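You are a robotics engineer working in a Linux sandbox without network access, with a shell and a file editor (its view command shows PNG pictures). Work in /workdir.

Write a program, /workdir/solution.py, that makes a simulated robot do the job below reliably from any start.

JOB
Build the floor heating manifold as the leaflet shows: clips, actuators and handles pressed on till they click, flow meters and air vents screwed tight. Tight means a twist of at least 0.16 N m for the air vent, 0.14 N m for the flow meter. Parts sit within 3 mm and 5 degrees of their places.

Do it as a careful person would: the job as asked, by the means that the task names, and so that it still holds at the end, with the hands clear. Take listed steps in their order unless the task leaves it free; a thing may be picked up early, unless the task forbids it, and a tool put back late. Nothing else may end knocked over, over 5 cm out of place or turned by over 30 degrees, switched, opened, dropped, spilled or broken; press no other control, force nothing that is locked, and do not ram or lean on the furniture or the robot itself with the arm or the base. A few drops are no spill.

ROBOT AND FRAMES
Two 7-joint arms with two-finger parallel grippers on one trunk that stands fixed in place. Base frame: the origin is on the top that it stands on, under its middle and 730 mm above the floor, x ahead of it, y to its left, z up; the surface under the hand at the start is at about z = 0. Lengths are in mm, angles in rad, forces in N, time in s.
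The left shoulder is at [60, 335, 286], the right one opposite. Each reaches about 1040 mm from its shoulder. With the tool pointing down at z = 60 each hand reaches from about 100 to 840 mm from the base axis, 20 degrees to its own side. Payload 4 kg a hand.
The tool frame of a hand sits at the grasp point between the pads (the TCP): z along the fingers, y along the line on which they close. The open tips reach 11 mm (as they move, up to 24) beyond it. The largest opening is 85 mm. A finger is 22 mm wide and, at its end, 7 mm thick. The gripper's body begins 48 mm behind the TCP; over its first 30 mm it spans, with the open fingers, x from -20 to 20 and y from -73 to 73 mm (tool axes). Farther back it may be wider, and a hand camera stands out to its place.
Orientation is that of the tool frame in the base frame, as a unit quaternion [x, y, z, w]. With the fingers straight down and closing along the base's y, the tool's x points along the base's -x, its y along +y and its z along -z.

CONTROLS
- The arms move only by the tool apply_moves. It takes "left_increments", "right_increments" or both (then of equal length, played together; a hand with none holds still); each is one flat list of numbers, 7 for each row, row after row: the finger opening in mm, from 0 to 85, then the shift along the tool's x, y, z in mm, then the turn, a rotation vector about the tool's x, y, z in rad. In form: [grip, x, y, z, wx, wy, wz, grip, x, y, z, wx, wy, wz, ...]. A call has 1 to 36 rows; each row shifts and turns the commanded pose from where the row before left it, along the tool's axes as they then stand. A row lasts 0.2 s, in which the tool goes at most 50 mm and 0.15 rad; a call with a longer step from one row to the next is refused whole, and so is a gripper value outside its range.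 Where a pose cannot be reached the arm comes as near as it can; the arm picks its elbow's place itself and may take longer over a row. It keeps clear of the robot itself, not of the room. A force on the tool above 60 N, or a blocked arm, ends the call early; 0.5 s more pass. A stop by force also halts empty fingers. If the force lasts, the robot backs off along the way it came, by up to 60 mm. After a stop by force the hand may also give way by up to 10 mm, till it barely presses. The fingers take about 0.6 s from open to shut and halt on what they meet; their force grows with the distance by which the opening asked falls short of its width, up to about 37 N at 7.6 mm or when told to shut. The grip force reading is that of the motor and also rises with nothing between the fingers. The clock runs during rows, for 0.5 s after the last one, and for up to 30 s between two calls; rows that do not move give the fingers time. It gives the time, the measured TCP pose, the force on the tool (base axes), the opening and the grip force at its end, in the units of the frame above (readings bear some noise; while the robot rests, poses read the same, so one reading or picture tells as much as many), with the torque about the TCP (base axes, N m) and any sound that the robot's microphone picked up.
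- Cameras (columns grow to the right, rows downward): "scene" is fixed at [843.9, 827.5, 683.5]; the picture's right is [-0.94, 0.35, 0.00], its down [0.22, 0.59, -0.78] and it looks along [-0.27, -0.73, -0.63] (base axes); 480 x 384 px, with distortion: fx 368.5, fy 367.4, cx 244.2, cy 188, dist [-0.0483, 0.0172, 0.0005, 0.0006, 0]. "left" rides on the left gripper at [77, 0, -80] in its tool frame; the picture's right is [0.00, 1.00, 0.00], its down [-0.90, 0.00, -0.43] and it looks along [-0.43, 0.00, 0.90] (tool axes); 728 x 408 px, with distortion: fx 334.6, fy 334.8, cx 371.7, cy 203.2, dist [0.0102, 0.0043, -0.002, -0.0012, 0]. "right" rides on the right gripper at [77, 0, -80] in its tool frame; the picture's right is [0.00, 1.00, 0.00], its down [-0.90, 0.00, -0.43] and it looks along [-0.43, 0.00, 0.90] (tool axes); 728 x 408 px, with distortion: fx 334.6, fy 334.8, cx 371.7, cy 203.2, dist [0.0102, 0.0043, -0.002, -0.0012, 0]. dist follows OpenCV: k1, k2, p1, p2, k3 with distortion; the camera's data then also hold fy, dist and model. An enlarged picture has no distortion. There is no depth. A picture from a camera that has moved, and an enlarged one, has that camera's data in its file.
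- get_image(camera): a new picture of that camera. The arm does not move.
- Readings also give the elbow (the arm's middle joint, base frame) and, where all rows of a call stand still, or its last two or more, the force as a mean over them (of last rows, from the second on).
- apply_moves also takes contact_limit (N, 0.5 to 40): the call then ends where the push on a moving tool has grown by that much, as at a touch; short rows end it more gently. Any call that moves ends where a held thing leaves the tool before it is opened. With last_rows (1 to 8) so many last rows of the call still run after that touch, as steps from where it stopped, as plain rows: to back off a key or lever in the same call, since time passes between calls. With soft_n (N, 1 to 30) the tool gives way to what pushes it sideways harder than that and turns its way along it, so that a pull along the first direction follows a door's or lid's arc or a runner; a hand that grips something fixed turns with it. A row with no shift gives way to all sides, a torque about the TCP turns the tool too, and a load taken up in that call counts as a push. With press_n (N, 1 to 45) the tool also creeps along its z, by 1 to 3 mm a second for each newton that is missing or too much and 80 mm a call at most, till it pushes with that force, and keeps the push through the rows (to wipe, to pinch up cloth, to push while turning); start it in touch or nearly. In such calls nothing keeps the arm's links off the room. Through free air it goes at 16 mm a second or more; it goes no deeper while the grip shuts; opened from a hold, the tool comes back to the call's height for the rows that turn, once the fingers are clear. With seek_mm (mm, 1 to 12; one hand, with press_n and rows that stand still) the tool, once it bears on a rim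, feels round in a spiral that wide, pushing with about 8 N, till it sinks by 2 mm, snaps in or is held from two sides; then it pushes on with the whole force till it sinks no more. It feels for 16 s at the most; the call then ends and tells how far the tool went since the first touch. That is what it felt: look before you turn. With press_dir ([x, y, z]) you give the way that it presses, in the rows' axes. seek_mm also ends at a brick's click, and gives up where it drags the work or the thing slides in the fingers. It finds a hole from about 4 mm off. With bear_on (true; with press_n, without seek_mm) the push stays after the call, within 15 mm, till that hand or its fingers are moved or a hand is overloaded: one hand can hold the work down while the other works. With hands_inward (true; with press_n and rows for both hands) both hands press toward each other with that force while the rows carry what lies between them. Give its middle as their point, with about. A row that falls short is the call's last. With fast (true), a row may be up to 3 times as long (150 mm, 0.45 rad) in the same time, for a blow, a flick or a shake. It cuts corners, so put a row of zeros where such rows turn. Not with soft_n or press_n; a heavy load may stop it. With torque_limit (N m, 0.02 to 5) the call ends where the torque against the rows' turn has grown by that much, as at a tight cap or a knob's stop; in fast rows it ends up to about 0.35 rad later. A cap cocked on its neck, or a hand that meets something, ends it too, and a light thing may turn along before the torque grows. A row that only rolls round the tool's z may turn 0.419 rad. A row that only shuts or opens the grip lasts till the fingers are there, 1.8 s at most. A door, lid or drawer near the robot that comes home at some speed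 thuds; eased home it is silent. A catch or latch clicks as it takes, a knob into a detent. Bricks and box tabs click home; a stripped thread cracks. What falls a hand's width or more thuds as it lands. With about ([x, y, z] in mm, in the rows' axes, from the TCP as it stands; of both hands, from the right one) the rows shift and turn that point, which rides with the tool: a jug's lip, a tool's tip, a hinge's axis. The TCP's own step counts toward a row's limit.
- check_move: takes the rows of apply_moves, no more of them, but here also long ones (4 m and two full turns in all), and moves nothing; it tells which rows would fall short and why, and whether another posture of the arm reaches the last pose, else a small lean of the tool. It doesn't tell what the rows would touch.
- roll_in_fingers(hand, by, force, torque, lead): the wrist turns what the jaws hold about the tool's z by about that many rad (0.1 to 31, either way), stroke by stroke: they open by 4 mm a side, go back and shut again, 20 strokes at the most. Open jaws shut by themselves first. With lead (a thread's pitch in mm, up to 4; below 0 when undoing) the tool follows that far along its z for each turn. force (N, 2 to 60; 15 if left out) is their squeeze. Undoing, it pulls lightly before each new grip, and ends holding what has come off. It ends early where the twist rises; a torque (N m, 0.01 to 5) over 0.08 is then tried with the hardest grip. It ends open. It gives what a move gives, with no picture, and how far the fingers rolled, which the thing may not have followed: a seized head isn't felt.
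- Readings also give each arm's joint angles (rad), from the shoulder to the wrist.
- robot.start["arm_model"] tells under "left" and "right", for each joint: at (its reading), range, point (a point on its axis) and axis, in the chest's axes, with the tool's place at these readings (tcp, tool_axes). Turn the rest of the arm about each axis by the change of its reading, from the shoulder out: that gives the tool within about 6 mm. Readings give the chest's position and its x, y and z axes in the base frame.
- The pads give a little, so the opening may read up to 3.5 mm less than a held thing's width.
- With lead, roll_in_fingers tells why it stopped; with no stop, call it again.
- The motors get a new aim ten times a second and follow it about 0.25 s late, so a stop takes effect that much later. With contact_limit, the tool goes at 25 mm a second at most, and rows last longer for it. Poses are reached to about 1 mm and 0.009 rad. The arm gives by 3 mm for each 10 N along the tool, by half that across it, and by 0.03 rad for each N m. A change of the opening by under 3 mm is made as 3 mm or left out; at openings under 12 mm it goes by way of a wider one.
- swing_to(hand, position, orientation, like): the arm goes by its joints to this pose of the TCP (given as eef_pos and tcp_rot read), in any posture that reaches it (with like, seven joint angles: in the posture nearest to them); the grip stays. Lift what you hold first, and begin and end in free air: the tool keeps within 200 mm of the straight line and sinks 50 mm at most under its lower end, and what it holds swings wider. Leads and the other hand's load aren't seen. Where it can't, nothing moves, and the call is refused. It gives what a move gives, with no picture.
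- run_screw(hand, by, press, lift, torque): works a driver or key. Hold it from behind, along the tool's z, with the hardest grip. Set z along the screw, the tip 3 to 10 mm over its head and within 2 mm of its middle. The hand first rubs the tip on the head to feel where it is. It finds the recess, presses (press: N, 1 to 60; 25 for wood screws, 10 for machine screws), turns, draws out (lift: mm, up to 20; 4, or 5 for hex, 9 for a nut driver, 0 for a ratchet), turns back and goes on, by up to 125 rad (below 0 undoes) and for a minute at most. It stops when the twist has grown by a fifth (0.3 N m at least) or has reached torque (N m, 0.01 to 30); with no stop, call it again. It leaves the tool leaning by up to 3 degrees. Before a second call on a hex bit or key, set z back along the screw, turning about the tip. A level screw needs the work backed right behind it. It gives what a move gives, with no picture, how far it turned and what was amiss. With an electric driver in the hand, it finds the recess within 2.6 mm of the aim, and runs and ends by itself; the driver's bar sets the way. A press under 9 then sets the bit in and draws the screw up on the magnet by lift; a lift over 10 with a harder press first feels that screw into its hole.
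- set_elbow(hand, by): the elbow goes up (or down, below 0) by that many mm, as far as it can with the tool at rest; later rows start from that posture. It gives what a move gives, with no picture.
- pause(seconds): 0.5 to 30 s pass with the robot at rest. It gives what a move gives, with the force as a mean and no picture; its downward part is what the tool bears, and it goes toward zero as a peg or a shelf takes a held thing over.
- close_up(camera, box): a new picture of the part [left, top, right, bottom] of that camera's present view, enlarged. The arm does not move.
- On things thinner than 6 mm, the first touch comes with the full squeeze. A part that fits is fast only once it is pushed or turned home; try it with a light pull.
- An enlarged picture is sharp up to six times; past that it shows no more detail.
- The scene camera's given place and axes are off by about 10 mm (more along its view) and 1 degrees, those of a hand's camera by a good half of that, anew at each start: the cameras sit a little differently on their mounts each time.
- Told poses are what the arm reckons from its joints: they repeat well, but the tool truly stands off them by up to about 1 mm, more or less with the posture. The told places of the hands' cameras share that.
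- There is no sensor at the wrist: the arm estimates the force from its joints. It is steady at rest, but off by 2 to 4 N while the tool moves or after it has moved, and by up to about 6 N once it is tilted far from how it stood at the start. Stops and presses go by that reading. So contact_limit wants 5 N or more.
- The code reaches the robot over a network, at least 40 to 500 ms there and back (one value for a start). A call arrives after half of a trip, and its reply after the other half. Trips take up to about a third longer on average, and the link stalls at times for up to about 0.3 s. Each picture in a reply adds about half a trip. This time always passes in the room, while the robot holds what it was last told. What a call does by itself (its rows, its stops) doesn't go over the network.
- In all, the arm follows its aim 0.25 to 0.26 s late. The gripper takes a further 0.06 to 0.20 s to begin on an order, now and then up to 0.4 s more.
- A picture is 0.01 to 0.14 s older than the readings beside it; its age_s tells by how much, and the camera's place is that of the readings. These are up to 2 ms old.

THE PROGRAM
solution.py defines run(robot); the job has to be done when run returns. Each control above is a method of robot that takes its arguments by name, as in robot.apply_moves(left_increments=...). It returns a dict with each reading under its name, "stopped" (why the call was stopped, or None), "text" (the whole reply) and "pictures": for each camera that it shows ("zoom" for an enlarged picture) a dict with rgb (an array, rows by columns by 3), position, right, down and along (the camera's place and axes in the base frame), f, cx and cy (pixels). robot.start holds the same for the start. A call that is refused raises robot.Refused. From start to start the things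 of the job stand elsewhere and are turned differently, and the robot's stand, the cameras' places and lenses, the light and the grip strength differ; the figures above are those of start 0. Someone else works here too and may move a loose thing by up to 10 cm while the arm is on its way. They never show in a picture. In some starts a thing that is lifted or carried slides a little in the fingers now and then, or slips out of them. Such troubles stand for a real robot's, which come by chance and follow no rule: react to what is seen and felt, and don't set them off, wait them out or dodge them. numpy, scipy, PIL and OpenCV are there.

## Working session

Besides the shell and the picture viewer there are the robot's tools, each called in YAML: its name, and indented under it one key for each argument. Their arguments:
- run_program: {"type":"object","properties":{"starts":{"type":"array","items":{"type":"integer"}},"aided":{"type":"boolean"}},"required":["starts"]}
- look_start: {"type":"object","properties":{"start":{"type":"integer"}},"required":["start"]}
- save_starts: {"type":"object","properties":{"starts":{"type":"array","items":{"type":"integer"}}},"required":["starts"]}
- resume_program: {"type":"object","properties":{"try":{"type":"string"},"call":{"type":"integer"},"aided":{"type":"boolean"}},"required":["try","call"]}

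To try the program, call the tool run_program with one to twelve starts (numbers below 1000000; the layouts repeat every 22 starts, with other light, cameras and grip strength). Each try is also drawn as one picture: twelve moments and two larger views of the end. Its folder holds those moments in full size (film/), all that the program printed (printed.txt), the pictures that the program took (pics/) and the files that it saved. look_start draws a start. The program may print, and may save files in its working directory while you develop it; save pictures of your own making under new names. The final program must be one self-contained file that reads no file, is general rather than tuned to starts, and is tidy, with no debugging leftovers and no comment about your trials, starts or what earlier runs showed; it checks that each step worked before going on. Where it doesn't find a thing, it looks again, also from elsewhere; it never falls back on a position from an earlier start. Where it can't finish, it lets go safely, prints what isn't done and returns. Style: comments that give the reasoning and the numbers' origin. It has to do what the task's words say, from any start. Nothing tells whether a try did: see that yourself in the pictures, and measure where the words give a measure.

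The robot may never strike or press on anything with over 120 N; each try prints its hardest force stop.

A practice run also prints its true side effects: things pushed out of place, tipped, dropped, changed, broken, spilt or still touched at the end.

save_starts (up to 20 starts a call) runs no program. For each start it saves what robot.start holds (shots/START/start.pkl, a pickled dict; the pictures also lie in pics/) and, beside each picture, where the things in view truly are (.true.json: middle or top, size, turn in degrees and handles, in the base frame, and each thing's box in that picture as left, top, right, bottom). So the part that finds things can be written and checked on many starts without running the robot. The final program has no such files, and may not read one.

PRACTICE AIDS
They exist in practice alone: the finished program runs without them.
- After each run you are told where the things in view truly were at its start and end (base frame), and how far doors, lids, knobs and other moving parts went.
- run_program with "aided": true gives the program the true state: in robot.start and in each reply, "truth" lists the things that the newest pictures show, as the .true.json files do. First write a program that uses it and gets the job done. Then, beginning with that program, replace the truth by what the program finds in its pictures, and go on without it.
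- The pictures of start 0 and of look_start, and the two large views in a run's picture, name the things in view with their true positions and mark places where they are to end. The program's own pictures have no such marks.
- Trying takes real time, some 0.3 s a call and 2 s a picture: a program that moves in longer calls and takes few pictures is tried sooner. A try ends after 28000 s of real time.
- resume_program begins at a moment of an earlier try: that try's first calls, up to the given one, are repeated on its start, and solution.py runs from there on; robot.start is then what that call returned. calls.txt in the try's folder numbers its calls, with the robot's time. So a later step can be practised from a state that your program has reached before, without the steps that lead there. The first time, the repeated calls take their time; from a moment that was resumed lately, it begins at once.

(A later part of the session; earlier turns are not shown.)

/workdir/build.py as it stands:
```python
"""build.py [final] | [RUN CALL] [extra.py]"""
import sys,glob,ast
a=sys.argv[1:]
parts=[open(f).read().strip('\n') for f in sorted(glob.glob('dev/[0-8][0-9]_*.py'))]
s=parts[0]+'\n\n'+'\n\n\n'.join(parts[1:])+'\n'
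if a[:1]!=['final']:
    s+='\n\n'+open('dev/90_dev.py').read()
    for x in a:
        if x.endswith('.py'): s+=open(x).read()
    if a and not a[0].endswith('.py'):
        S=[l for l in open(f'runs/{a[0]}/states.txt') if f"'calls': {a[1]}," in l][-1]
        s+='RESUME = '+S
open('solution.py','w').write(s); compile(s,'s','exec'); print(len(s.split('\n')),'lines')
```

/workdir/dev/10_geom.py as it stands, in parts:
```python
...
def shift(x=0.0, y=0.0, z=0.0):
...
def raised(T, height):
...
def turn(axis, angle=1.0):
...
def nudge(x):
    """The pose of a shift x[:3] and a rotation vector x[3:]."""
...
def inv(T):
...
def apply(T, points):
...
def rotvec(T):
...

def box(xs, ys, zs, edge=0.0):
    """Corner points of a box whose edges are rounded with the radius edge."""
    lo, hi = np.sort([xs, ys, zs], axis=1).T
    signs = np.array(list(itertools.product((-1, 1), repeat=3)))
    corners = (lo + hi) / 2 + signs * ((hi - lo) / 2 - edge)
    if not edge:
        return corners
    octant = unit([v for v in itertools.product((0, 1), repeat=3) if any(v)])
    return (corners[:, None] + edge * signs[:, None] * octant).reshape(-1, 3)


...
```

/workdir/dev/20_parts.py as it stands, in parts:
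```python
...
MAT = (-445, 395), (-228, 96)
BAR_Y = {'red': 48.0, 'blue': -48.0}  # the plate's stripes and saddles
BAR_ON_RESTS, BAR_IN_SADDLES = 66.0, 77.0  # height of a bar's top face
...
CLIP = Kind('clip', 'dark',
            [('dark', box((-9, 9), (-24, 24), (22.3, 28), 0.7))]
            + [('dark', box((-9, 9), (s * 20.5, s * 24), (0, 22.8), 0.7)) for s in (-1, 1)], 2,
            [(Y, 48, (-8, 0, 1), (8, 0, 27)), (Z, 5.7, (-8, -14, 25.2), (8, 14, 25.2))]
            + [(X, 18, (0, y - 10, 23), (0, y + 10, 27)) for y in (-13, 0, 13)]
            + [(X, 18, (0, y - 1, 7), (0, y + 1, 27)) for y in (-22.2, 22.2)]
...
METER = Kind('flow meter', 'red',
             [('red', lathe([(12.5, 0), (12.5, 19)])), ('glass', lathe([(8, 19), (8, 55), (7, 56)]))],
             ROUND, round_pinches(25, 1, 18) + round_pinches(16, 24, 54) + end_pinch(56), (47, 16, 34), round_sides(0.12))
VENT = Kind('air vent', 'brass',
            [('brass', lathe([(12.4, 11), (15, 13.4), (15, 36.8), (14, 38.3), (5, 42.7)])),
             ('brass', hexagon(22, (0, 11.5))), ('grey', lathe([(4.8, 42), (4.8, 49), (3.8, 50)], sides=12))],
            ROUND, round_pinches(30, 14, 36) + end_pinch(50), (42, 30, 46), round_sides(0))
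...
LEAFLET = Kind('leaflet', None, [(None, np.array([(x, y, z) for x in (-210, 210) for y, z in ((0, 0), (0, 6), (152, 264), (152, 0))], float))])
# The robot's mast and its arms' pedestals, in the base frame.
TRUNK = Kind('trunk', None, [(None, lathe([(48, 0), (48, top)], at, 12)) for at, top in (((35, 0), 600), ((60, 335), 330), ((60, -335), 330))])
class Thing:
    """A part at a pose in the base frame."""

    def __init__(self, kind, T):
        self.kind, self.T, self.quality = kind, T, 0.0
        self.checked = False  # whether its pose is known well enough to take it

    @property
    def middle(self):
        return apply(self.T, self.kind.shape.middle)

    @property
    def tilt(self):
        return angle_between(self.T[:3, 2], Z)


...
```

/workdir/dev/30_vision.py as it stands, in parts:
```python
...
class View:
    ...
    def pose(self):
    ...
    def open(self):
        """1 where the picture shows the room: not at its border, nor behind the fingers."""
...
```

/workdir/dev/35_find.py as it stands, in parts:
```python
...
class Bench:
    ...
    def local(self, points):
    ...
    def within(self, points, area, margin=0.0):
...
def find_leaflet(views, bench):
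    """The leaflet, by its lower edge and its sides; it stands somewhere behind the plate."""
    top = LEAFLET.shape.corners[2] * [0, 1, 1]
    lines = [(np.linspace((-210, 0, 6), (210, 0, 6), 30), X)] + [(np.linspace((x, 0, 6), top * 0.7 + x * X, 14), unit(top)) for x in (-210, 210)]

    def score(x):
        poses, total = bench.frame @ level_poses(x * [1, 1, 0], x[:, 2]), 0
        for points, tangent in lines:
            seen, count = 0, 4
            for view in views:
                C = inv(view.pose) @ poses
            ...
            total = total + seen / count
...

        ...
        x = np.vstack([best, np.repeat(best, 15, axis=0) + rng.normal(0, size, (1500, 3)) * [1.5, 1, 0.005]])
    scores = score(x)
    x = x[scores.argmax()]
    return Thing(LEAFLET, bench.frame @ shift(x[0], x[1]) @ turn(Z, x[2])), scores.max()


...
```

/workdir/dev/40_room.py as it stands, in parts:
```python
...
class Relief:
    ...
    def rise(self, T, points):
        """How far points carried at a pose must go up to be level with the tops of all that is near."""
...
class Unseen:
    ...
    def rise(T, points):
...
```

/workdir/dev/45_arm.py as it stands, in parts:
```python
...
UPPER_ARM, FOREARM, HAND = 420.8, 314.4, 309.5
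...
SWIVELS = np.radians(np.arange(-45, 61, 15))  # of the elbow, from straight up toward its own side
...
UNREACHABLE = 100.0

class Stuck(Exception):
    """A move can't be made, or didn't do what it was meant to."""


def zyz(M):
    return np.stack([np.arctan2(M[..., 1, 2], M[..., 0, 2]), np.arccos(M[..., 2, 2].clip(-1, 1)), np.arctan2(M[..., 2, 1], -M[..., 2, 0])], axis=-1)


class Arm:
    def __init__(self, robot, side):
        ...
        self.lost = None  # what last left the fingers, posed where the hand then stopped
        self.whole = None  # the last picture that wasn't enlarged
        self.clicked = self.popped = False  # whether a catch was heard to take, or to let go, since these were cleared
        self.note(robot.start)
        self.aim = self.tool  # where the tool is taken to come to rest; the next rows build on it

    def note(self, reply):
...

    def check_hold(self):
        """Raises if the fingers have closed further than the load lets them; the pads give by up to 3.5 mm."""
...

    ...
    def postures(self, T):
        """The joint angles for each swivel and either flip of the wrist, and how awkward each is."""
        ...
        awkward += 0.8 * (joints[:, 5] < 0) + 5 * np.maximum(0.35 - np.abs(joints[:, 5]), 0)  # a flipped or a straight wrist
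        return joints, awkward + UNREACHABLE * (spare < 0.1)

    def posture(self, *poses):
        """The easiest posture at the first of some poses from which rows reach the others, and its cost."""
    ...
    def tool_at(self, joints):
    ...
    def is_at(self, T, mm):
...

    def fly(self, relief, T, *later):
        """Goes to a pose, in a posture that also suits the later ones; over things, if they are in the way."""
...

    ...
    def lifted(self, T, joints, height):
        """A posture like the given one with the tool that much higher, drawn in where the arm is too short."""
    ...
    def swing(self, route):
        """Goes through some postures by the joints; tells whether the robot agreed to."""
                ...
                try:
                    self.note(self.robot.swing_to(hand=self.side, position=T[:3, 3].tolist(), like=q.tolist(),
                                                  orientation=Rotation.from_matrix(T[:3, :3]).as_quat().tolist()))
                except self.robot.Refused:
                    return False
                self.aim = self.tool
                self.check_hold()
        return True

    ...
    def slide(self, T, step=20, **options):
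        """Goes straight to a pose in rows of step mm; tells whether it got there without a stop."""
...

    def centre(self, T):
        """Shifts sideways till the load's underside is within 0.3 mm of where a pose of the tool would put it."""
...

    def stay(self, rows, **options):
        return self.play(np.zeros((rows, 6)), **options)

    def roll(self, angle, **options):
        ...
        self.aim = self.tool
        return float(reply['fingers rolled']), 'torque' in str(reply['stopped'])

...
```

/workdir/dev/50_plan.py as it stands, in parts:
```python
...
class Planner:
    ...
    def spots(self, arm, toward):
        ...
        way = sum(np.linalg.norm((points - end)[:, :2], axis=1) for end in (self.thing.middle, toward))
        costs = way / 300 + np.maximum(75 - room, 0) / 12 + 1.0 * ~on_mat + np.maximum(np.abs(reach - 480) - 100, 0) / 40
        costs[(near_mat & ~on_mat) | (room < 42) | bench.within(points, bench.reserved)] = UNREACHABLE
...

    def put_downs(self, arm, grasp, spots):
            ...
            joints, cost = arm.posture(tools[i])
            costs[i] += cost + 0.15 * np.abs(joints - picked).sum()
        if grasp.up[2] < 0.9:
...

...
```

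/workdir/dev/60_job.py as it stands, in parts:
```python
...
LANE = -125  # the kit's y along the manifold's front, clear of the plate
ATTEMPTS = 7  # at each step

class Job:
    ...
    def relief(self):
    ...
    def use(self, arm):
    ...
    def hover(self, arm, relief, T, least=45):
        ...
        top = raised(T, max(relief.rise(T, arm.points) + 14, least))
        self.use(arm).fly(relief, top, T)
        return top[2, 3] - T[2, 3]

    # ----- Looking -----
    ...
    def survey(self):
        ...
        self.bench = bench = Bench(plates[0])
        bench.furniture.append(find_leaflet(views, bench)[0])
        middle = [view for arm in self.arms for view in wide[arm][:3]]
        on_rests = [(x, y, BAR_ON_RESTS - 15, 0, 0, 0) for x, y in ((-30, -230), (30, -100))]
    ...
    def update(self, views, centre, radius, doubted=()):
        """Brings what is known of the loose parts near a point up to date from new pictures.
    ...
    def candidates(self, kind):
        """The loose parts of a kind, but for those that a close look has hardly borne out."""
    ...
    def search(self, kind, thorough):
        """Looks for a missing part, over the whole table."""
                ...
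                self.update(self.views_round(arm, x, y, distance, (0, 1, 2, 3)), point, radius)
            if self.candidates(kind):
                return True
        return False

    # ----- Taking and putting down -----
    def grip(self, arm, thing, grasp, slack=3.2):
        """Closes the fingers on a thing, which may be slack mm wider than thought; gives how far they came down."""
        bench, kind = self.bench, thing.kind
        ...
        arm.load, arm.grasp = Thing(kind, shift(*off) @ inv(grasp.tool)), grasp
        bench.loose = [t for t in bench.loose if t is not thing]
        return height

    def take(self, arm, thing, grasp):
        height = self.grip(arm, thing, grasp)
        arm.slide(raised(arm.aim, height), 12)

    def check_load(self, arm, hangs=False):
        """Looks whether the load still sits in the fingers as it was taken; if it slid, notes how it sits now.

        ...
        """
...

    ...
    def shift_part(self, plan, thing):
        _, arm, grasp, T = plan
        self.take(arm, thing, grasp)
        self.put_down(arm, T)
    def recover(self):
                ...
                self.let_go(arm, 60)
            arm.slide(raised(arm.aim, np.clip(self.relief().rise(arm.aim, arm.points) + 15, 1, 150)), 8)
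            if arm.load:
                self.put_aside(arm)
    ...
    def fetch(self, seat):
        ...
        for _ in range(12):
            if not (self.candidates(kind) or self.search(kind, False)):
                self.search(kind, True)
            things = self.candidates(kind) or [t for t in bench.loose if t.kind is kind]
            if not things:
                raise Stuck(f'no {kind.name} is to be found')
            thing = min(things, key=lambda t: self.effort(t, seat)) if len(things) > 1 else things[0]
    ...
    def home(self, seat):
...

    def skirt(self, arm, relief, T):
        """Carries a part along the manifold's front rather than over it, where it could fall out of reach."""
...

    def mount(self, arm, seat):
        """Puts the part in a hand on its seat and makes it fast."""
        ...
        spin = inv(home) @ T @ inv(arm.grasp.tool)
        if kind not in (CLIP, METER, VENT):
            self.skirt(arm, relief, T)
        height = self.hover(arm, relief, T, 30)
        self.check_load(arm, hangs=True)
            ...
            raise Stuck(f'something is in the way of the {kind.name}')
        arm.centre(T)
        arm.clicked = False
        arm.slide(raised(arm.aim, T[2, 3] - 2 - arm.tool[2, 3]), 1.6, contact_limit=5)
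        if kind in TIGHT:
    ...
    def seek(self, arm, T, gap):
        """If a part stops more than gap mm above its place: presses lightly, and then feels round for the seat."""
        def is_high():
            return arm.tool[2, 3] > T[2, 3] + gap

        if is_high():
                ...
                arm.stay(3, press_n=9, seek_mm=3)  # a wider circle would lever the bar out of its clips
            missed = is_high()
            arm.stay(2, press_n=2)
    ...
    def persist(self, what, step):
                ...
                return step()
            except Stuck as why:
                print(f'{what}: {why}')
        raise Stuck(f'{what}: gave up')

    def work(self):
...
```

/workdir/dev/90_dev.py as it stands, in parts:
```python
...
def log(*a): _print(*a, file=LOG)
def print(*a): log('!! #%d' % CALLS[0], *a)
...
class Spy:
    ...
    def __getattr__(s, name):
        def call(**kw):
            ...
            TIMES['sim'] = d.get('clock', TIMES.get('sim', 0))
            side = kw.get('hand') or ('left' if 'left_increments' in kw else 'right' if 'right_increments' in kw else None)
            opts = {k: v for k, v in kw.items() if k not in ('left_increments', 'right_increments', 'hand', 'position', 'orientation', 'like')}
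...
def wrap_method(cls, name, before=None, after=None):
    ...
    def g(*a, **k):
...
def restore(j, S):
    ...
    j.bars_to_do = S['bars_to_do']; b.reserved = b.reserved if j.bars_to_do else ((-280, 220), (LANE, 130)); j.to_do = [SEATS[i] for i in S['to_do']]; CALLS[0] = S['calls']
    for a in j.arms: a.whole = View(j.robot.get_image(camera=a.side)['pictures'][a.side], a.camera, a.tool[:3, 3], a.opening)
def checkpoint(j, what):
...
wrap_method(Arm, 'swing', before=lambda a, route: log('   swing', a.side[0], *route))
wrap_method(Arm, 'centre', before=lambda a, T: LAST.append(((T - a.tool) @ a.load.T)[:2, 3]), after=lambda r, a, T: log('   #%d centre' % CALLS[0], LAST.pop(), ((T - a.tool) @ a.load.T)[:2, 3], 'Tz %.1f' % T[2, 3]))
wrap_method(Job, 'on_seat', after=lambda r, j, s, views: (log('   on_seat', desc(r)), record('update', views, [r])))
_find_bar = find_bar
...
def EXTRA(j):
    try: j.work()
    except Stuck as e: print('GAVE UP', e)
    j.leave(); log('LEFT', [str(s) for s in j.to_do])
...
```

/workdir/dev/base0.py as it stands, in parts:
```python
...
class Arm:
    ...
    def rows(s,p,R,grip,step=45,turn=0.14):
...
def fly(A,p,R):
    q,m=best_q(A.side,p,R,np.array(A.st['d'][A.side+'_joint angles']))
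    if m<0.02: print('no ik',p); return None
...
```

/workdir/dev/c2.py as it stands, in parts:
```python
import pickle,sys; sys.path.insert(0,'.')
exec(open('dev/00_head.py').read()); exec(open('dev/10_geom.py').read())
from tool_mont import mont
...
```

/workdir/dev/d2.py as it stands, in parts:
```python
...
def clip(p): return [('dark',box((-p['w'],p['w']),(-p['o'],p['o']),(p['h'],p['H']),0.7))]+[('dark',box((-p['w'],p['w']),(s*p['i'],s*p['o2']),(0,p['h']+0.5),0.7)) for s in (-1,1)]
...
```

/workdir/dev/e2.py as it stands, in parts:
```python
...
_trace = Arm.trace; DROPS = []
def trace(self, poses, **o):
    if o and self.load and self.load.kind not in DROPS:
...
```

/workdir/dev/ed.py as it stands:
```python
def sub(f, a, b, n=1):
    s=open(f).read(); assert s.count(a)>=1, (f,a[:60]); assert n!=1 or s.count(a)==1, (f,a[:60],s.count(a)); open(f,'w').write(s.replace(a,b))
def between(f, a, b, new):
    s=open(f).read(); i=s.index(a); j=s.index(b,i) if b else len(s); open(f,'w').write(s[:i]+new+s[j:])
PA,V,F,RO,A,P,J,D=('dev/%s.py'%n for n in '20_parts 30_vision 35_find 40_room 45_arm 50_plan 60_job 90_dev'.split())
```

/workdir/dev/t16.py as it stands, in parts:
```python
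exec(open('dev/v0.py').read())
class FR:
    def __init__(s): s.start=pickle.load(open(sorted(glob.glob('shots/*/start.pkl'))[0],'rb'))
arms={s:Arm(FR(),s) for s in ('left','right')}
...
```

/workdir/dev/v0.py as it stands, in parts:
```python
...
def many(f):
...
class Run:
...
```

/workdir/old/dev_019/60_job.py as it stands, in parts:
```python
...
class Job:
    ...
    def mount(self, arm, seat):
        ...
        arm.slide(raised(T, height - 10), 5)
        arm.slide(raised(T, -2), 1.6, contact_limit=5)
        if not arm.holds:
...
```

```bash
cd /workdir; cp -r dev old/dev_024; python3 - <<'E'
exec(open('dev/ed.py').read())
# --- arm ---
sub(A, '''class Stuck(Exception):
    """A move can't be made, or didn't do what it was meant to."""
''', '''class Stuck(Exception):
    """A move can't be made, or didn't do what it was meant to."""


class Hopeless(Exception):
    """There is no point in another attempt."""
''')
sub(A, "        self.whole = None  # the last picture that wasn't enlarged\n", "        self.whole = None  # the last picture that wasn't enlarged\n        self.to_leaflet = None  # from the base frame to that of the sheet, once it has been found\n")
between(A, "    def check_hold(self):", "    @property\n    def points", '''    def check_hold(self, reply):
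        """Raises if the load is gone, or the fingers have closed further than it lets them; the pads give by up to 3.5 mm."""
        load = self.load
        if load and (self.opening < 1.5 or 'left the tool' in str(reply['stopped'])):
            self.load, self.lost = None, Thing(load.kind, self.tool @ load.T)
            raise Stuck(f'the {load.kind.name} slipped out of the fingers')
        if load and self.opening < self.grasp.width - 3.5:
            self.grasp = dataclasses.replace(self.grasp, width=float(self.opening))
            raise Stuck(f'the {load.kind.name} has shifted in the fingers')

''')
sub(A, """        return joints, awkward + UNREACHABLE * (spare < 0.1)
""", """        if self.to_leaflet is not None:  # the links are 90 mm thick, and the arm picks its elbow's swivel itself
            elbows = self.shoulder + UPPER_ARM * upper[np.abs(SWIVELS - 0.15) < 0.45, :, 2]
            links = apply(self.to_leaflet, np.linspace(self.shoulder + [[0 * line], [span * line]], elbows, 12))
            awkward += np.interp(np.linalg.norm(links - links.clip(*SHEET), axis=3).min(), (57, 58, 85), (UNREACHABLE, 3, 0))
        return joints, awkward + UNREACHABLE * (spare < 0.1)
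""")
between(A, "    def fly(self, relief, T, *later):", "    def trace(self", '''    def fly(self, relief, T, *later, by_way_of=()):
        """Goes to a pose, in a posture that also suits the later ones; over things, if they are in the way."""
        goal, cost = self.posture(T, *later)
        if cost >= UNREACHABLE:
            raise Stuck('a pose is out of reach')
        if (depth := relief.rise(self.aim, self.points)) > -3:
            self.slide(raised(self.aim, depth + 14), 12)
        # Rows are quicker than a swing, but they can't flip the wrist, and they leave the elbow to the arm.
        if goal[5] * self.joints[5] > 0:
            self.follow(self.load and self.low_way(relief, T, goal, by_way_of) or self.high_way(relief, T, goal))
            if self.is_at(T, 8) and (cost < 1.2 or self.load or np.abs(self.joints - goal).max() < 0.2):
                return
        for clearance in (60, 200):  # a swing is refused close to things
            start, end = (self.lifted(W, q, max(relief.rise(W, self.points) + clearance, 0))
                          for W, q in ((self.aim, self.joints), (T, goal)))
            self.follow(self.high_way(relief, self.tool_at(start), start))
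            if self.swing(self.route(relief, self.tool_at(end), end)[0]):
                break
        self.follow(self.high_way(relief, T, goal))
        if not self.is_at(T, 8):
            self.aim = self.tool
            raise Stuck('a flight fell short')

    def route(self, relief, T, goal):
        """Postures that lead to a goal, directly or up, over and down; and the tool's poses on each leg."""
        points, ends = self.points, ((self.aim, self.joints), (T, goal))
        for more in (-np.inf, 8, 40, 90, 160, 250):
            level = max(self.aim[2, 3], T[2, 3]) + more
            route = [self.joints, *(self.lifted(W, q, level - W[2, 3]) for W, q in ends if level > W[2, 3] + 10), goal]
            legs = [[self.tool_at(q) for q in np.linspace(a, b, int(np.abs(a - b).max() / 0.02) + 2)] for a, b in zip(route, route[1:])]
            rises = [relief.rise(W, points) for leg in legs for W in leg[::2]] + [relief.rise(T, points)]
            if max(rises) < max(-12, rises[0] + 3, rises[-1] + 3):
                return route, legs
        raise Stuck('there is no free way')

    def bent(self, legs, T):
        """Legs of poses that were worked out from joint angles, bent so that they begin at the aim and end at T."""
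        first, last = inv(legs[0][0]) @ self.aim, inv(legs[-1][-1]) @ T
        bends = iter(np.linspace(*([*D[:3, 3], *rotvec(D)] for D in (first, last)), sum(map(len, legs))))
        return [[W @ nudge(next(bends)) for W in leg] for leg in legs]

    def high_way(self, relief, T, goal):
        return self.bent(self.route(relief, T, goal)[1], T) if not self.is_at(T, 2) else []

    def low_way(self, relief, T, goal, by_way_of):
        """Legs that take the load past some points and just clear of what lies below, where it can't fall far.

        The hand turns as it would if the joints went straight to the goal.  None if the arm can't follow.
        """
        middle, points = self.load.middle, self.points
        track = polyline([apply(self.aim, middle), *by_way_of, apply(T, middle)], np.abs(goal - self.joints).max() / 0.025)
        poses = self.bent([[self.tool_at(q) for q in np.linspace(self.joints, goal, len(track))]], T)[0]
        poses = [shift(*point - apply(W, middle)) @ W for point, W in zip(track, poses)]
        heights, steps = np.array([W[2, 3] + relief.rise(W, points) + 14 for W in poses]), np.arange(len(poses))
        heights[[0, -1]] = np.maximum(heights[[0, -1]], (self.aim[2, 3], T[2, 3]))
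        heights = (heights - 4 * np.abs(steps - steps[:, None])).max(1)  # gentle slopes, which the lagging arm keeps to
        poses, joints = [raised(W, z - W[2, 3]) for W, z in zip(poses, heights)], self.joints
        for W in poses[::3]:
            options, awkward = self.postures(W)
            best = (np.abs(options - joints).sum(1) + awkward).argmin()
            if awkward[best] > max(self.cost(self.aim), self.cost(T)) + 2 or np.abs(options[best] - joints).max() > 0.7:
                return None
            joints = options[best]
        up, down = ([raised(A, z) for z in np.linspace(0, B[2, 3] - A[2, 3], 30)] for A, B in ((self.aim, poses[0]), (poses[-1], T)))
        return [up, poses, down]

    def follow(self, legs):
        """Goes by rows along legs of poses that lie close together."""
        mm, rad = (22, 0.11) if self.load else (48, 0.145)  # a load goes gently, so that it isn't flung if it slips
        poses = [self.aim]
        for leg in legs:
            for W, after in zip(leg, leg[1:]):
                step = inv(poses[-1]) @ after
                if np.linalg.norm(step[:3, 3]) > mm or np.linalg.norm(rotvec(step)) > rad:
                    poses.append(W)
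            if not np.allclose(leg[-1], leg[0], atol=0.01):
                poses += [leg[-1]] * 2  # the still row keeps the lagging arm from cutting the corner
        if len(poses) > 1:
            self.trace(poses[1:] + poses[-1:])
            self.rested = True

''')
sub(A, """                    self.note(self.robot.swing_to(hand=self.side, position=T[:3, 3].tolist(), like=q.tolist(),
                                                  orientation=Rotation.from_matrix(T[:3, :3]).as_quat().tolist()))
""", """                    reply = self.note(self.robot.swing_to(hand=self.side, position=T[:3, 3].tolist(), like=q.tolist(),
                                                          orientation=Rotation.from_matrix(T[:3, :3]).as_quat().tolist()))
""")
sub(A, "                self.check_hold()\n        return True", "                self.check_hold(reply)\n        return True")
sub(A, "        self.check_hold()\n        return reply", "        self.check_hold(reply)\n        return reply")
between(A, "    def centre(self, T):", "    def stay(", "")
sub('dev/10_geom.py', "def box(xs, ys, zs, edge=0.0):", '''def polyline(corners, least=0):
    """Evenly spaced points along straight lines through some corners: at most 5 mm apart, and at least so many."""
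    marks = np.cumsum([0, *np.linalg.norm(np.diff(corners, axis=0), axis=1) + 1e-6])
    along = np.linspace(0, marks[-1], int(max(marks[-1] / 5, least)) + 2)
    return np.column_stack([np.interp(along, marks, coordinate) for coordinate in np.transpose(corners)])


def box(xs, ys, zs, edge=0.0):''')
sub(PA, "# The robot's mast", "SHEET, SHEET_SLOPE = ((-210, 0, 0), (210, 305, 0)), np.pi / 3  # its face's corners in its own plane\n# The robot's mast")
sub(PA, "BAR_Y = {", "MANIFOLD = (-225, 170), (-75, 75)\nBAR_Y = {")
# --- job ---
sub(J, "        bench.furniture.append(find_leaflet(views, bench)[0])\n", "        bench.furniture.append(find_leaflet(views, bench))\n        for arm in self.arms:\n            arm.to_leaflet = inv(bench.furniture[-1].T @ turn(X, SHEET_SLOPE))\n")
sub(F, """    scores = score(x)
    x = x[scores.argmax()]
    return Thing(LEAFLET, bench.frame @ shift(x[0], x[1]) @ turn(Z, x[2])), scores.max()""", """    x = x[score(x).argmax()]
    return Thing(LEAFLET, bench.frame @ shift(x[0], x[1]) @ turn(Z, x[2]))""")
sub(J, """        self.use(arm).fly(relief, top, T)
        return top[2, 3] - T[2, 3]
""", '''        self.use(arm).fly(relief, top, T, by_way_of=self.detour(arm.aim @ arm.load.T, top @ arm.load.T) if arm.load else ())
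        return top[2, 3] - T[2, 3]

    def detour(self, start, end):
        """Points to carry a part past.  Over the manifold it could fall out of reach, and off the mat it would roll away."""
        bench = self.bench
        (x0, y0, z), (x1, y1, _) = bench.local([start[:3, 3], end[:3, 3]])
        ways = [[], [(x1, LANE)], [(x0, y1)], [(x1, y0)]] + [[(x, LANE), (x1, LANE)] for x in (x0, -270, 215)] + [[(x0, LANE)]]

        def risk(way):
            points = apply(bench.frame, polyline([(x, y, z) for x, y in [(x0, y0), *way, (x1, y1)]]))
            return (1 + 3 * ~bench.within(points, MAT, 30) + 6 * bench.within(points, MANIFOLD)).sum() + 6 * len(way)

        return [apply(bench.frame, (x, y, z)) for x, y in min(ways, key=risk)]
''')
between(J, "    def take(self, arm, thing, grasp):", "    def check_load(", "")
sub(J, "self.take(arm, thing, grasp)", "self.grip(arm, thing, grasp)", 2)
sub(J, '"""Closes the fingers on a thing, which may be slack mm wider than thought; gives how far they came down."""', '"""Closes the fingers on a thing, which may be slack mm wider than thought."""')
sub(J, "        bench.loose = [t for t in bench.loose if t is not thing]\n        return height\n", "        bench.loose = [t for t in bench.loose if t is not thing]\n")
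between(J, "    def skirt(self", "    def mount(self", "")
sub(J, "        if kind not in (CLIP, METER, VENT):\n            self.skirt(arm, relief, T)\n", "")
sub(J, "        arm.centre(T)\n", "")
sub(J, "arm.slide(raised(arm.aim, T[2, 3] - 2 - arm.tool[2, 3]), 1.6, contact_limit=5)", "arm.slide(raised(T, -2), 1.6, contact_limit=5)")
sub(J, """            arm.slide(raised(arm.aim, np.clip(self.relief().rise(arm.aim, arm.points) + 15, 1, 150)), 8)
""", """            # What was lost may lie anywhere round the fingers, so they go straight up.
            arm.slide(raised(arm.aim, np.clip(self.relief().rise(arm.aim, arm.points) + (70 if arm.lost else 15), 1, 150)), 8)
""")
sub(J, """                raise Stuck(f'no {kind.name} is to be found')""", """                raise Hopeless(f'no {kind.name} is to be found')""")
sub(J, """            if not (self.candidates(kind) or self.search(kind, False)):
                self.search(kind, True)
""", """            for thorough in (False, True, True):
                if not self.candidates(kind):
                    self.search(kind, thorough)
""")
sub(J, """            if self.candidates(kind):
                return True
        return False
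""", """            if self.candidates(kind):
                return
""")
sub(J, "raise Stuck(f'{what}: gave up')", "raise Hopeless(f'{what}: gave up')")
sub(J, "    except Stuck as why:\n        print(why)", "    except (Stuck, Hopeless) as why:\n        print(why)")
sub(J, "ATTEMPTS = 7", "ATTEMPTS = 12")
sub(J, """        def is_high():
            return arm.tool[2, 3] > T[2, 3] + gap
""", """        def is_high(more=0):
            return arm.tool[2, 3] > T[2, 3] + gap + more
""")
sub(J, "missed = is_high()", "missed = is_high(0.9)")
# --- planner ---
sub(P, "costs = way / 300 + np.maximum(75 - room, 0) / 12 + 1.0 * ~on_mat + np.maximum(np.abs(reach - 480) - 100, 0) / 40",
       "costs = way / 200 + np.maximum(75 - room, 0) / 12 + np.maximum(np.abs(reach - 480) - 100, 0) / 40\n        costs += 2.0 * ~on_mat + 0.6 * ~bench.within(points, MAT, 60)  # what slips or topples there may roll off the table")
sub(P, "costs[i] += cost + 0.15 * np.abs(joints - picked).sum()", "costs[i] += cost + 0.15 * np.abs(joints - picked).sum() + 3 * (joints[5] * picked[5] < 0)  # a flip takes a high swing")
# --- dev ---
between(D, "wrap_method(Arm, 'centre'", "wrap_method(Job, 'on_seat'", "wrap_method(Arm, 'low_way', after=lambda r, a, relief, T, goal, via: log('   low_way', *([len(r[1]), 'top %.0f' % max(apply(W, a.load.middle)[2] for W in r[1])] if r else ['NONE', a.joints, goal]), [JOB[0].bench.local(p)[:2].round().tolist() for p in via]))\nwrap_method(Job, 'seek', before=lambda j, a, T, gap: log('   high %.1f' % (a.tool[2, 3] - T[2, 3])))\n")
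sub(D, "    for a in j.arms: a.whole =", "    for a in j.arms: a.to_leaflet = inv(f[-1].T @ turn(X, SHEET_SLOPE))\n    for a in j.arms: a.whole =")
sub(D, "    except Stuck as e: print('GAVE UP', e)", "    except (Stuck, Hopeless) as e: print('GAVE UP', e)")
E
python3 build.py; grep -n "find_leaflet" dev/*.py | cut -c1-120
```

```text
2138 lines
dev/35_find.py:138:def find_leaflet(views, bench):
dev/60_job.py:116:        bench.furniture.append(find_leaflet(views, bench))
dev/t6b.py:4:    S=calibrated(s); B=Bench(S['plate']); t=time.time(); L,sc=find_leaflet(S['get']('plate')+S['get']('area
dev/t9.py:11:        lf=find_leaflet(S['get']('area')+S['get']('plate'),B)[0]; known.append(lf); allf=[]
```

```bash
cd /workdir; cat > dev/t17.py <<'E'
# kinematic dry run of the whole job on a recorded survey
exec(open('dev/v0.py').read())
START=pickle.load(open(sorted(glob.glob('shots/*/start.pkl'))[0],'rb'))
class Fake:
    Refused=ValueError
    def __init__(s): s.start=START; s.rows=0; s.loaded=[]; s.swings=0
    def reply(s,a,T,w=None):
        q,c=a.postures(T); q=q[(np.abs(q-a.joints).sum(1)+c.clip(0,3)).argmin()]
        return {a.side+'_'+k:v for k,v in dict(eef_pos=T[:3,3],tcp_rot=Rotation.from_matrix(T[:3,:3]).as_quat(),contact_force=[0,0,0],ft_torque=[0,0,0],opening=w).items()}|{a.side+'_joint angles':q,'stopped':None,'heard':'snap','fingers rolled':18}
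    def apply_moves(s,**k):
        a=s.job.arms['right_increments' in k]; rows=np.reshape(k[a.side+'_increments'],(-1,7)); T=a.tool
        for r in rows:
            assert np.linalg.norm(r[1:4])<50 and np.linalg.norm(r[4:])<0.15, r
            T=T@nudge(r[1:]); s.rows+=1
            a.joints=s.reply(a,T)[a.side+'_joint angles']
            if a.load: s.loaded.append([*s.job.bench.local(apply(T,a.load.middle)),a.postures(T)[1].min()])
        return s.reply(a,T,rows[-1,0] or s.width)
    def swing_to(s,hand,position,orientation,like):
        a=s.job.arms[hand=='right']; a.joints=np.array(like); s.swings+=bool(a.load); return s.reply(a,pose(position,Rotation.from_quat(orientation).as_matrix()),a.opening)
    def roll_in_fingers(s,hand,**k):
        a=s.job.arms[hand=='right']; return s.reply(a,a.tool,a.opening)|{'stopped':'torque'}
Arm.look=lambda *a: None
def refine(t,*a,**k): t.quality=0.7; return 0.7
Job.check_load=lambda *a,**k: None; Job.confirm=lambda *a: None; Job.seat_in=lambda j,v,s,p: j.home(s); Job.update=lambda *a: None
def search(*a): raise Hopeless('missing')
Job.search=search
_grip=Job.grip
def grip(j,a,t,g,*x): j.robot.width=g.width; return _grip(j,a,t,g,*x)
Job.grip=grip
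_low=Arm.low_way; LOW=[]
def low(a,*x):
    r=_low(a,*x); LOW.append(r is not None); return r
Arm.low_way=low
for name in sys.argv[1:]:
    r=Run(name); b=r.bench(0); f=Fake(); j=f.job=Job(f); j.bench=b; t0=time.time(); LOW.clear()
    for t in b.bars.values(): t.checked=True
    for a in j.arms: a.to_leaflet=inv(b.furniture[-1].T@turn(X,SHEET_SLOPE))
    try: j.work()
    except Hopeless as e: print(e,j.to_do[0])
    L=np.array(f.loaded); P=apply(b.frame,L[:,:3])
    print(name,'rows',f.rows,'loaded',len(L),'z pct',np.percentile(L[:,2],[25,50,75,95,100]).round(),'over manifold',b.within(P,MANIFOLD).sum(),'off mat',(~b.within(P,MAT,20)).sum(),'low ok',sum(LOW),len(LOW),'swings',f.swings,'awk %.1f'%L[:,3].max(),'%.0fs'%(time.time()-t0),flush=True)
    np.save('v/path_%s.npy'%name,L)
E
(OMP_NUM_THREADS=1 python3 dev/t17.py 024_start1{0,1,2,3,4} > v/a.txt 2>&1 &  OMP_NUM_THREADS=1 python3 dev/t17.py 024_start1{5,6,7,8,9} > v/b.txt 2>&1; wait); cat v/a.txt v/b.txt | cut -c1-220
```

```text
Traceback (most recent call last):
  File "/workdir/dev/t17.py", line 38, in <module>
    try: j.work()
         ~~~~~~^^
  File "dev/60_job.py", line 554, in work
    self.persist('clearing', self.clear_site)
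    ~~~~~~~~~~~~^^^^^^^^^^^^^^^^^^^^^^^^^^^^^
  File "dev/60_job.py", line 545, in persist
    return step()
  File "dev/60_job.py", line 365, in clear_site
    self.inspect(apply(bench.frame, (SPINDLE_X, 0, 30)))
    ~~~~~~~~~~~~^^^^^^^^^^^^^^^^^^^^^^^^^^^^^^^^^^^^^^^^
  File "dev/60_job.py", line 171, in inspect
    views = self.views_of(point)
  File "dev/60_job.py", line 166, in views_of
    arm.fly(relief, min(options[arm], key=cost)[1])
                    ~~~^^^^^^^^^^^^^^^^^^^^^^^^
  File "dev/60_job.py", line 163, in cost
    apart = [angle_between((option[1] @ Camera.TOLD)[:3, 2], view.pose[:3, 2]) for view in views]
                                                             ^^^^^^^^^
AttributeError: 'NoneType' object has no attribute 'pose'
Traceback (most recent call last):
  File "/workdir/dev/t17.py", line 38, in <module>
    try: j.work()
         ~~~~~~^^
  File "dev/60_job.py", line 554, in work
    self.persist('clearing', self.clear_site)
    ~~~~~~~~~~~~^^^^^^^^^^^^^^^^^^^^^^^^^^^^^
  File "dev/60_job.py", line 545, in persist
    return step()
  File "dev/60_job.py", line 365, in clear_site
    self.inspect(apply(bench.frame, (SPINDLE_X, 0, 30)))
    ~~~~~~~~~~~~^^^^^^^^^^^^^^^^^^^^^^^^^^^^^^^^^^^^^^^^
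  File "dev/60_job.py", line 171, in inspect
    views = self.views_of(point)
  File "dev/60_job.py", line 166, in views_of
    arm.fly(relief, min(options[arm], key=cost)[1])
                    ~~~^^^^^^^^^^^^^^^^^^^^^^^^
  File "dev/60_job.py", line 163, in cost
    apart = [angle_between((option[1] @ Camera.TOLD)[:3, 2], view.pose[:3, 2]) for view in views]
                                                             ^^^^^^^^^
AttributeError: 'NoneType' object has no attribute 'pose'
```

```bash
cd /workdir; sed -i 's/^Arm.look=lambda \*a: None/import types; Arm.look=lambda a,*x: types.SimpleNamespace(pose=a.tool@Camera.TOLD)/' dev/t17.py; cat > t17.sh <<'E'
(OMP_NUM_THREADS=1 python3 dev/t17.py 024_start1{0,1,2,3,4} > v/a.txt 2>&1 &  OMP_NUM_THREADS=1 python3 dev/t17.py 024_start1{5,6,7,8,9} > v/b.txt 2>&1; wait); cat v/a.txt v/b.txt | cut -c1-220
E
bash t17.sh
```

```text
024_start10 rows 4145 loaded 1670 z pct [ 53.  73. 107. 142. 169.] over manifold 576 off mat 37 low ok 30 34 swings 0 awk 1.3 81s
024_start11 rows 4586 loaded 1794 z pct [ 52.  71. 107. 143. 212.] over manifold 602 off mat 58 low ok 33 36 swings 0 awk 1.5 75s
024_start12 rows 4253 loaded 1705 z pct [ 54.  76. 108. 153. 217.] over manifold 588 off mat 54 low ok 30 33 swings 0 awk 1.3 53s
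024_start13 rows 4713 loaded 1864 z pct [ 50.  72. 111. 161. 229.] over manifold 583 off mat 46 low ok 33 37 swings 0 awk 0.9 79s
024_start14 rows 4616 loaded 1802 z pct [ 52.  71. 106. 138. 228.] over manifold 580 off mat 41 low ok 34 36 swings 0 awk 1.6 68s
024_start15 rows 4699 loaded 1894 z pct [ 50.  74. 114. 168. 234.] over manifold 612 off mat 92 low ok 33 38 swings 0 awk 1.5 88s
024_start16 rows 4406 loaded 1700 z pct [ 52.  76. 109. 141. 228.] over manifold 575 off mat 42 low ok 32 34 swings 0 awk 0.8 72s
024_start17 rows 4276 loaded 1707 z pct [ 52.  79. 107. 150. 167.] over manifold 607 off mat 61 low ok 31 33 swings 0 awk 1.7 58s
024_start18 rows 4241 loaded 1678 z pct [ 52.  74. 108. 150. 217.] over manifold 577 off mat 58 low ok 31 34 swings 0 awk 0.9 72s
024_start19 rows 4789 loaded 1863 z pct [ 48.  67. 109. 144. 315.] over manifold 604 off mat 72 low ok 36 39 swings 0 awk 1.4 88s
```

```bash
cd /workdir; cat > dev/t18.py <<'E'
src=open('dev/t17.py').read().replace("for name in sys.argv[1:]:","""def low(a,relief,T,goal,via):
    r=_low(a,relief,T,goal,via); LOW.append(r is not None)
    if r is None: print('  NONE',a.side,a.load.kind.name,j.bench.local(a.aim[:3,3]).round(),j.bench.local(T[:3,3]).round(),a.joints.round(1),goal.round(1),'%.1f %.1f'%(a.cost(a.aim),a.cost(T)),len(via),WHY)
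    return r
Arm.low_way=low
for name in sys.argv[1:]:""")
src=src.replace("exec(open('dev/v0.py').read())","exec(open('dev/v0.py').read().replace('open(f).read(),f',\"open(f).read().replace('                return None\\\\n            joints = options','                globals().update(WHY=(options[best].round(1),awkward[best].round(1),joints.round(1)));return None\\\\n            joints = options'),f\"))")
exec(src)
E
OMP_NUM_THREADS=1 python3 dev/t18.py 024_start10 024_start19 2>&1 | cut -c1-330; python3 - <<'E'
import numpy as np,cv2
ims=[]
for n in (10,19):
    L=np.load('/workdir/v/path_024_start%d.npy'%n); im=np.full((420,1100,3),255,'u1'); f=lambda x,y:(int(x+600),int(160-y))
    cv2.rectangle(im,f(-445,-228),f(395,96),(0,0,0)); cv2.rectangle(im,f(-225,-75),f(170,75),(0,0,255))
    for p in L: cv2.circle(im,f(p[0],p[1]),2,[int(c) for c in cv2.applyColorMap(np.uint8([[np.clip((p[2]-30)*1.7,0,255)]]),cv2.COLORMAP_JET)[0,0]],-1)
    ims.append(im)
cv2.imwrite('/workdir/v/m1.png',np.vstack(ims))
E
```

```text
  NONE right clip [-297. -187.   59.] [-239. -145.   72.] [ 0.   1.2 -0.3  0.7  0.5  1.6  0.4] [-0.4  1.3 -0.3  1.  -0.6  1.6  2.3] 0.1 0.0 0 (array([-0.1,  1.4, -0.3,  0.3,  0.1,  2. ,  1.1]), np.float64(101.7), array([-0.1,  1.3, -0.3,  0.4,  0.1,  1.9,  1.1]))
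  NONE left flow meter [ 389. -128.   59.] [341. -86.  93.] [-0.3  1.3 -0.8  0.8  0.7  1.8 -0.3] [-0.6  1.2 -0.3  1.2 -0.6  1.6  2.4] 0.3 0.0 0 (array([-0.3,  1.4, -0.5,  0.6,  0.1,  1.9,  0.9]), np.float64(101.7), array([-0.3,  1.4, -0.5,  0.6,  0.1,  1.9,  0.8]))
  NONE left red thermometer [ 315. -189.   98.] [-143.   48.  155.] [-0.1  0.9 -0.3  1.3  0.3  1.1 -1.9] [ 1.   0.9  0.   1.  -0.   1.3 -2.5] 0.0 0.1 1 (array([ 0.8,  1.4, -0.3,  0.1,  0.3,  1.7, -2.4]), np.float64(103.6), array([ 0.7,  1.3, -0.3,  0.3,  0.3,  1.6, -2.4]))
  NONE left blue thermometer [ 244. -188.   98.] [-143.  -48.  155.] [ 0.   0.9 -0.3  1.2  0.3  1.1  1.3] [ 0.8  1.  -0.3  0.6  0.3  1.5  0.6] 0.0 0.0 1 (array([ 0.8,  1.4, -0.3,  0. ,  0.3,  1.7,  0.8]), np.float64(104.4), array([ 0.7,  1.3, -0.3,  0.3,  0.3,  1.6,  0.8]))
024_start10 rows 4145 loaded 1670 z pct [ 53.  73. 107. 142. 169.] over manifold 576 off mat 37 low ok 30 34 swings 0 awk 1.3 84s
  NONE right clip [-180. -160.   58.] [110.  48. 120.] [ 0.2  0.9 -0.3  1.2  0.3  1.  -1.9] [ 1.   0.9 -0.   1.1 -0.   1.2 -2.5] 0.0 0.1 1 (array([ 0.7,  1.2, -0.3,  0.4,  0.3,  1.5, -2.3]), np.float64(2.3), array([ 0.7,  1.2, -0.3,  0.5,  0.3,  1.4, -2.2]))
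  NONE left actuator [-290.  -30.   72.] [ 75. -48. 153.] [ 0.9  1.2  0.   0.6 -0.   1.4  0.8] [ 0.1  0.6 -0.4  1.6  0.3  1.   0.9] 0.0 0.0 2 (array([ 0.8,  1.4, -0. ,  0.1, -0. ,  1.6,  0.8]), np.float64(102.3), array([ 0.9,  1.3,  0. ,  0.3, -0. ,  1.5,  0.8]))
  NONE left actuator [-435.   88.   64.] [255. -44.  74.] [1.3 1.1 0.  0.8 0.5 0.9 1.3] [-0.6  1.2 -0.3  1.3 -0.6  1.5  2.5] 0.4 0.0 2 (array([1.1, 1.3, 0. , 0.4, 0.3, 1.4, 1.6]), np.float64(2.6), array([1.1, 1.3, 0. , 0.5, 0.3, 1.3, 1.6]))
024_start19 rows 4789 loaded 1863 z pct [ 48.  67. 109. 144. 315.] over manifold 604 off mat 72 low ok 36 39 swings 0 awk 1.4 94s
```

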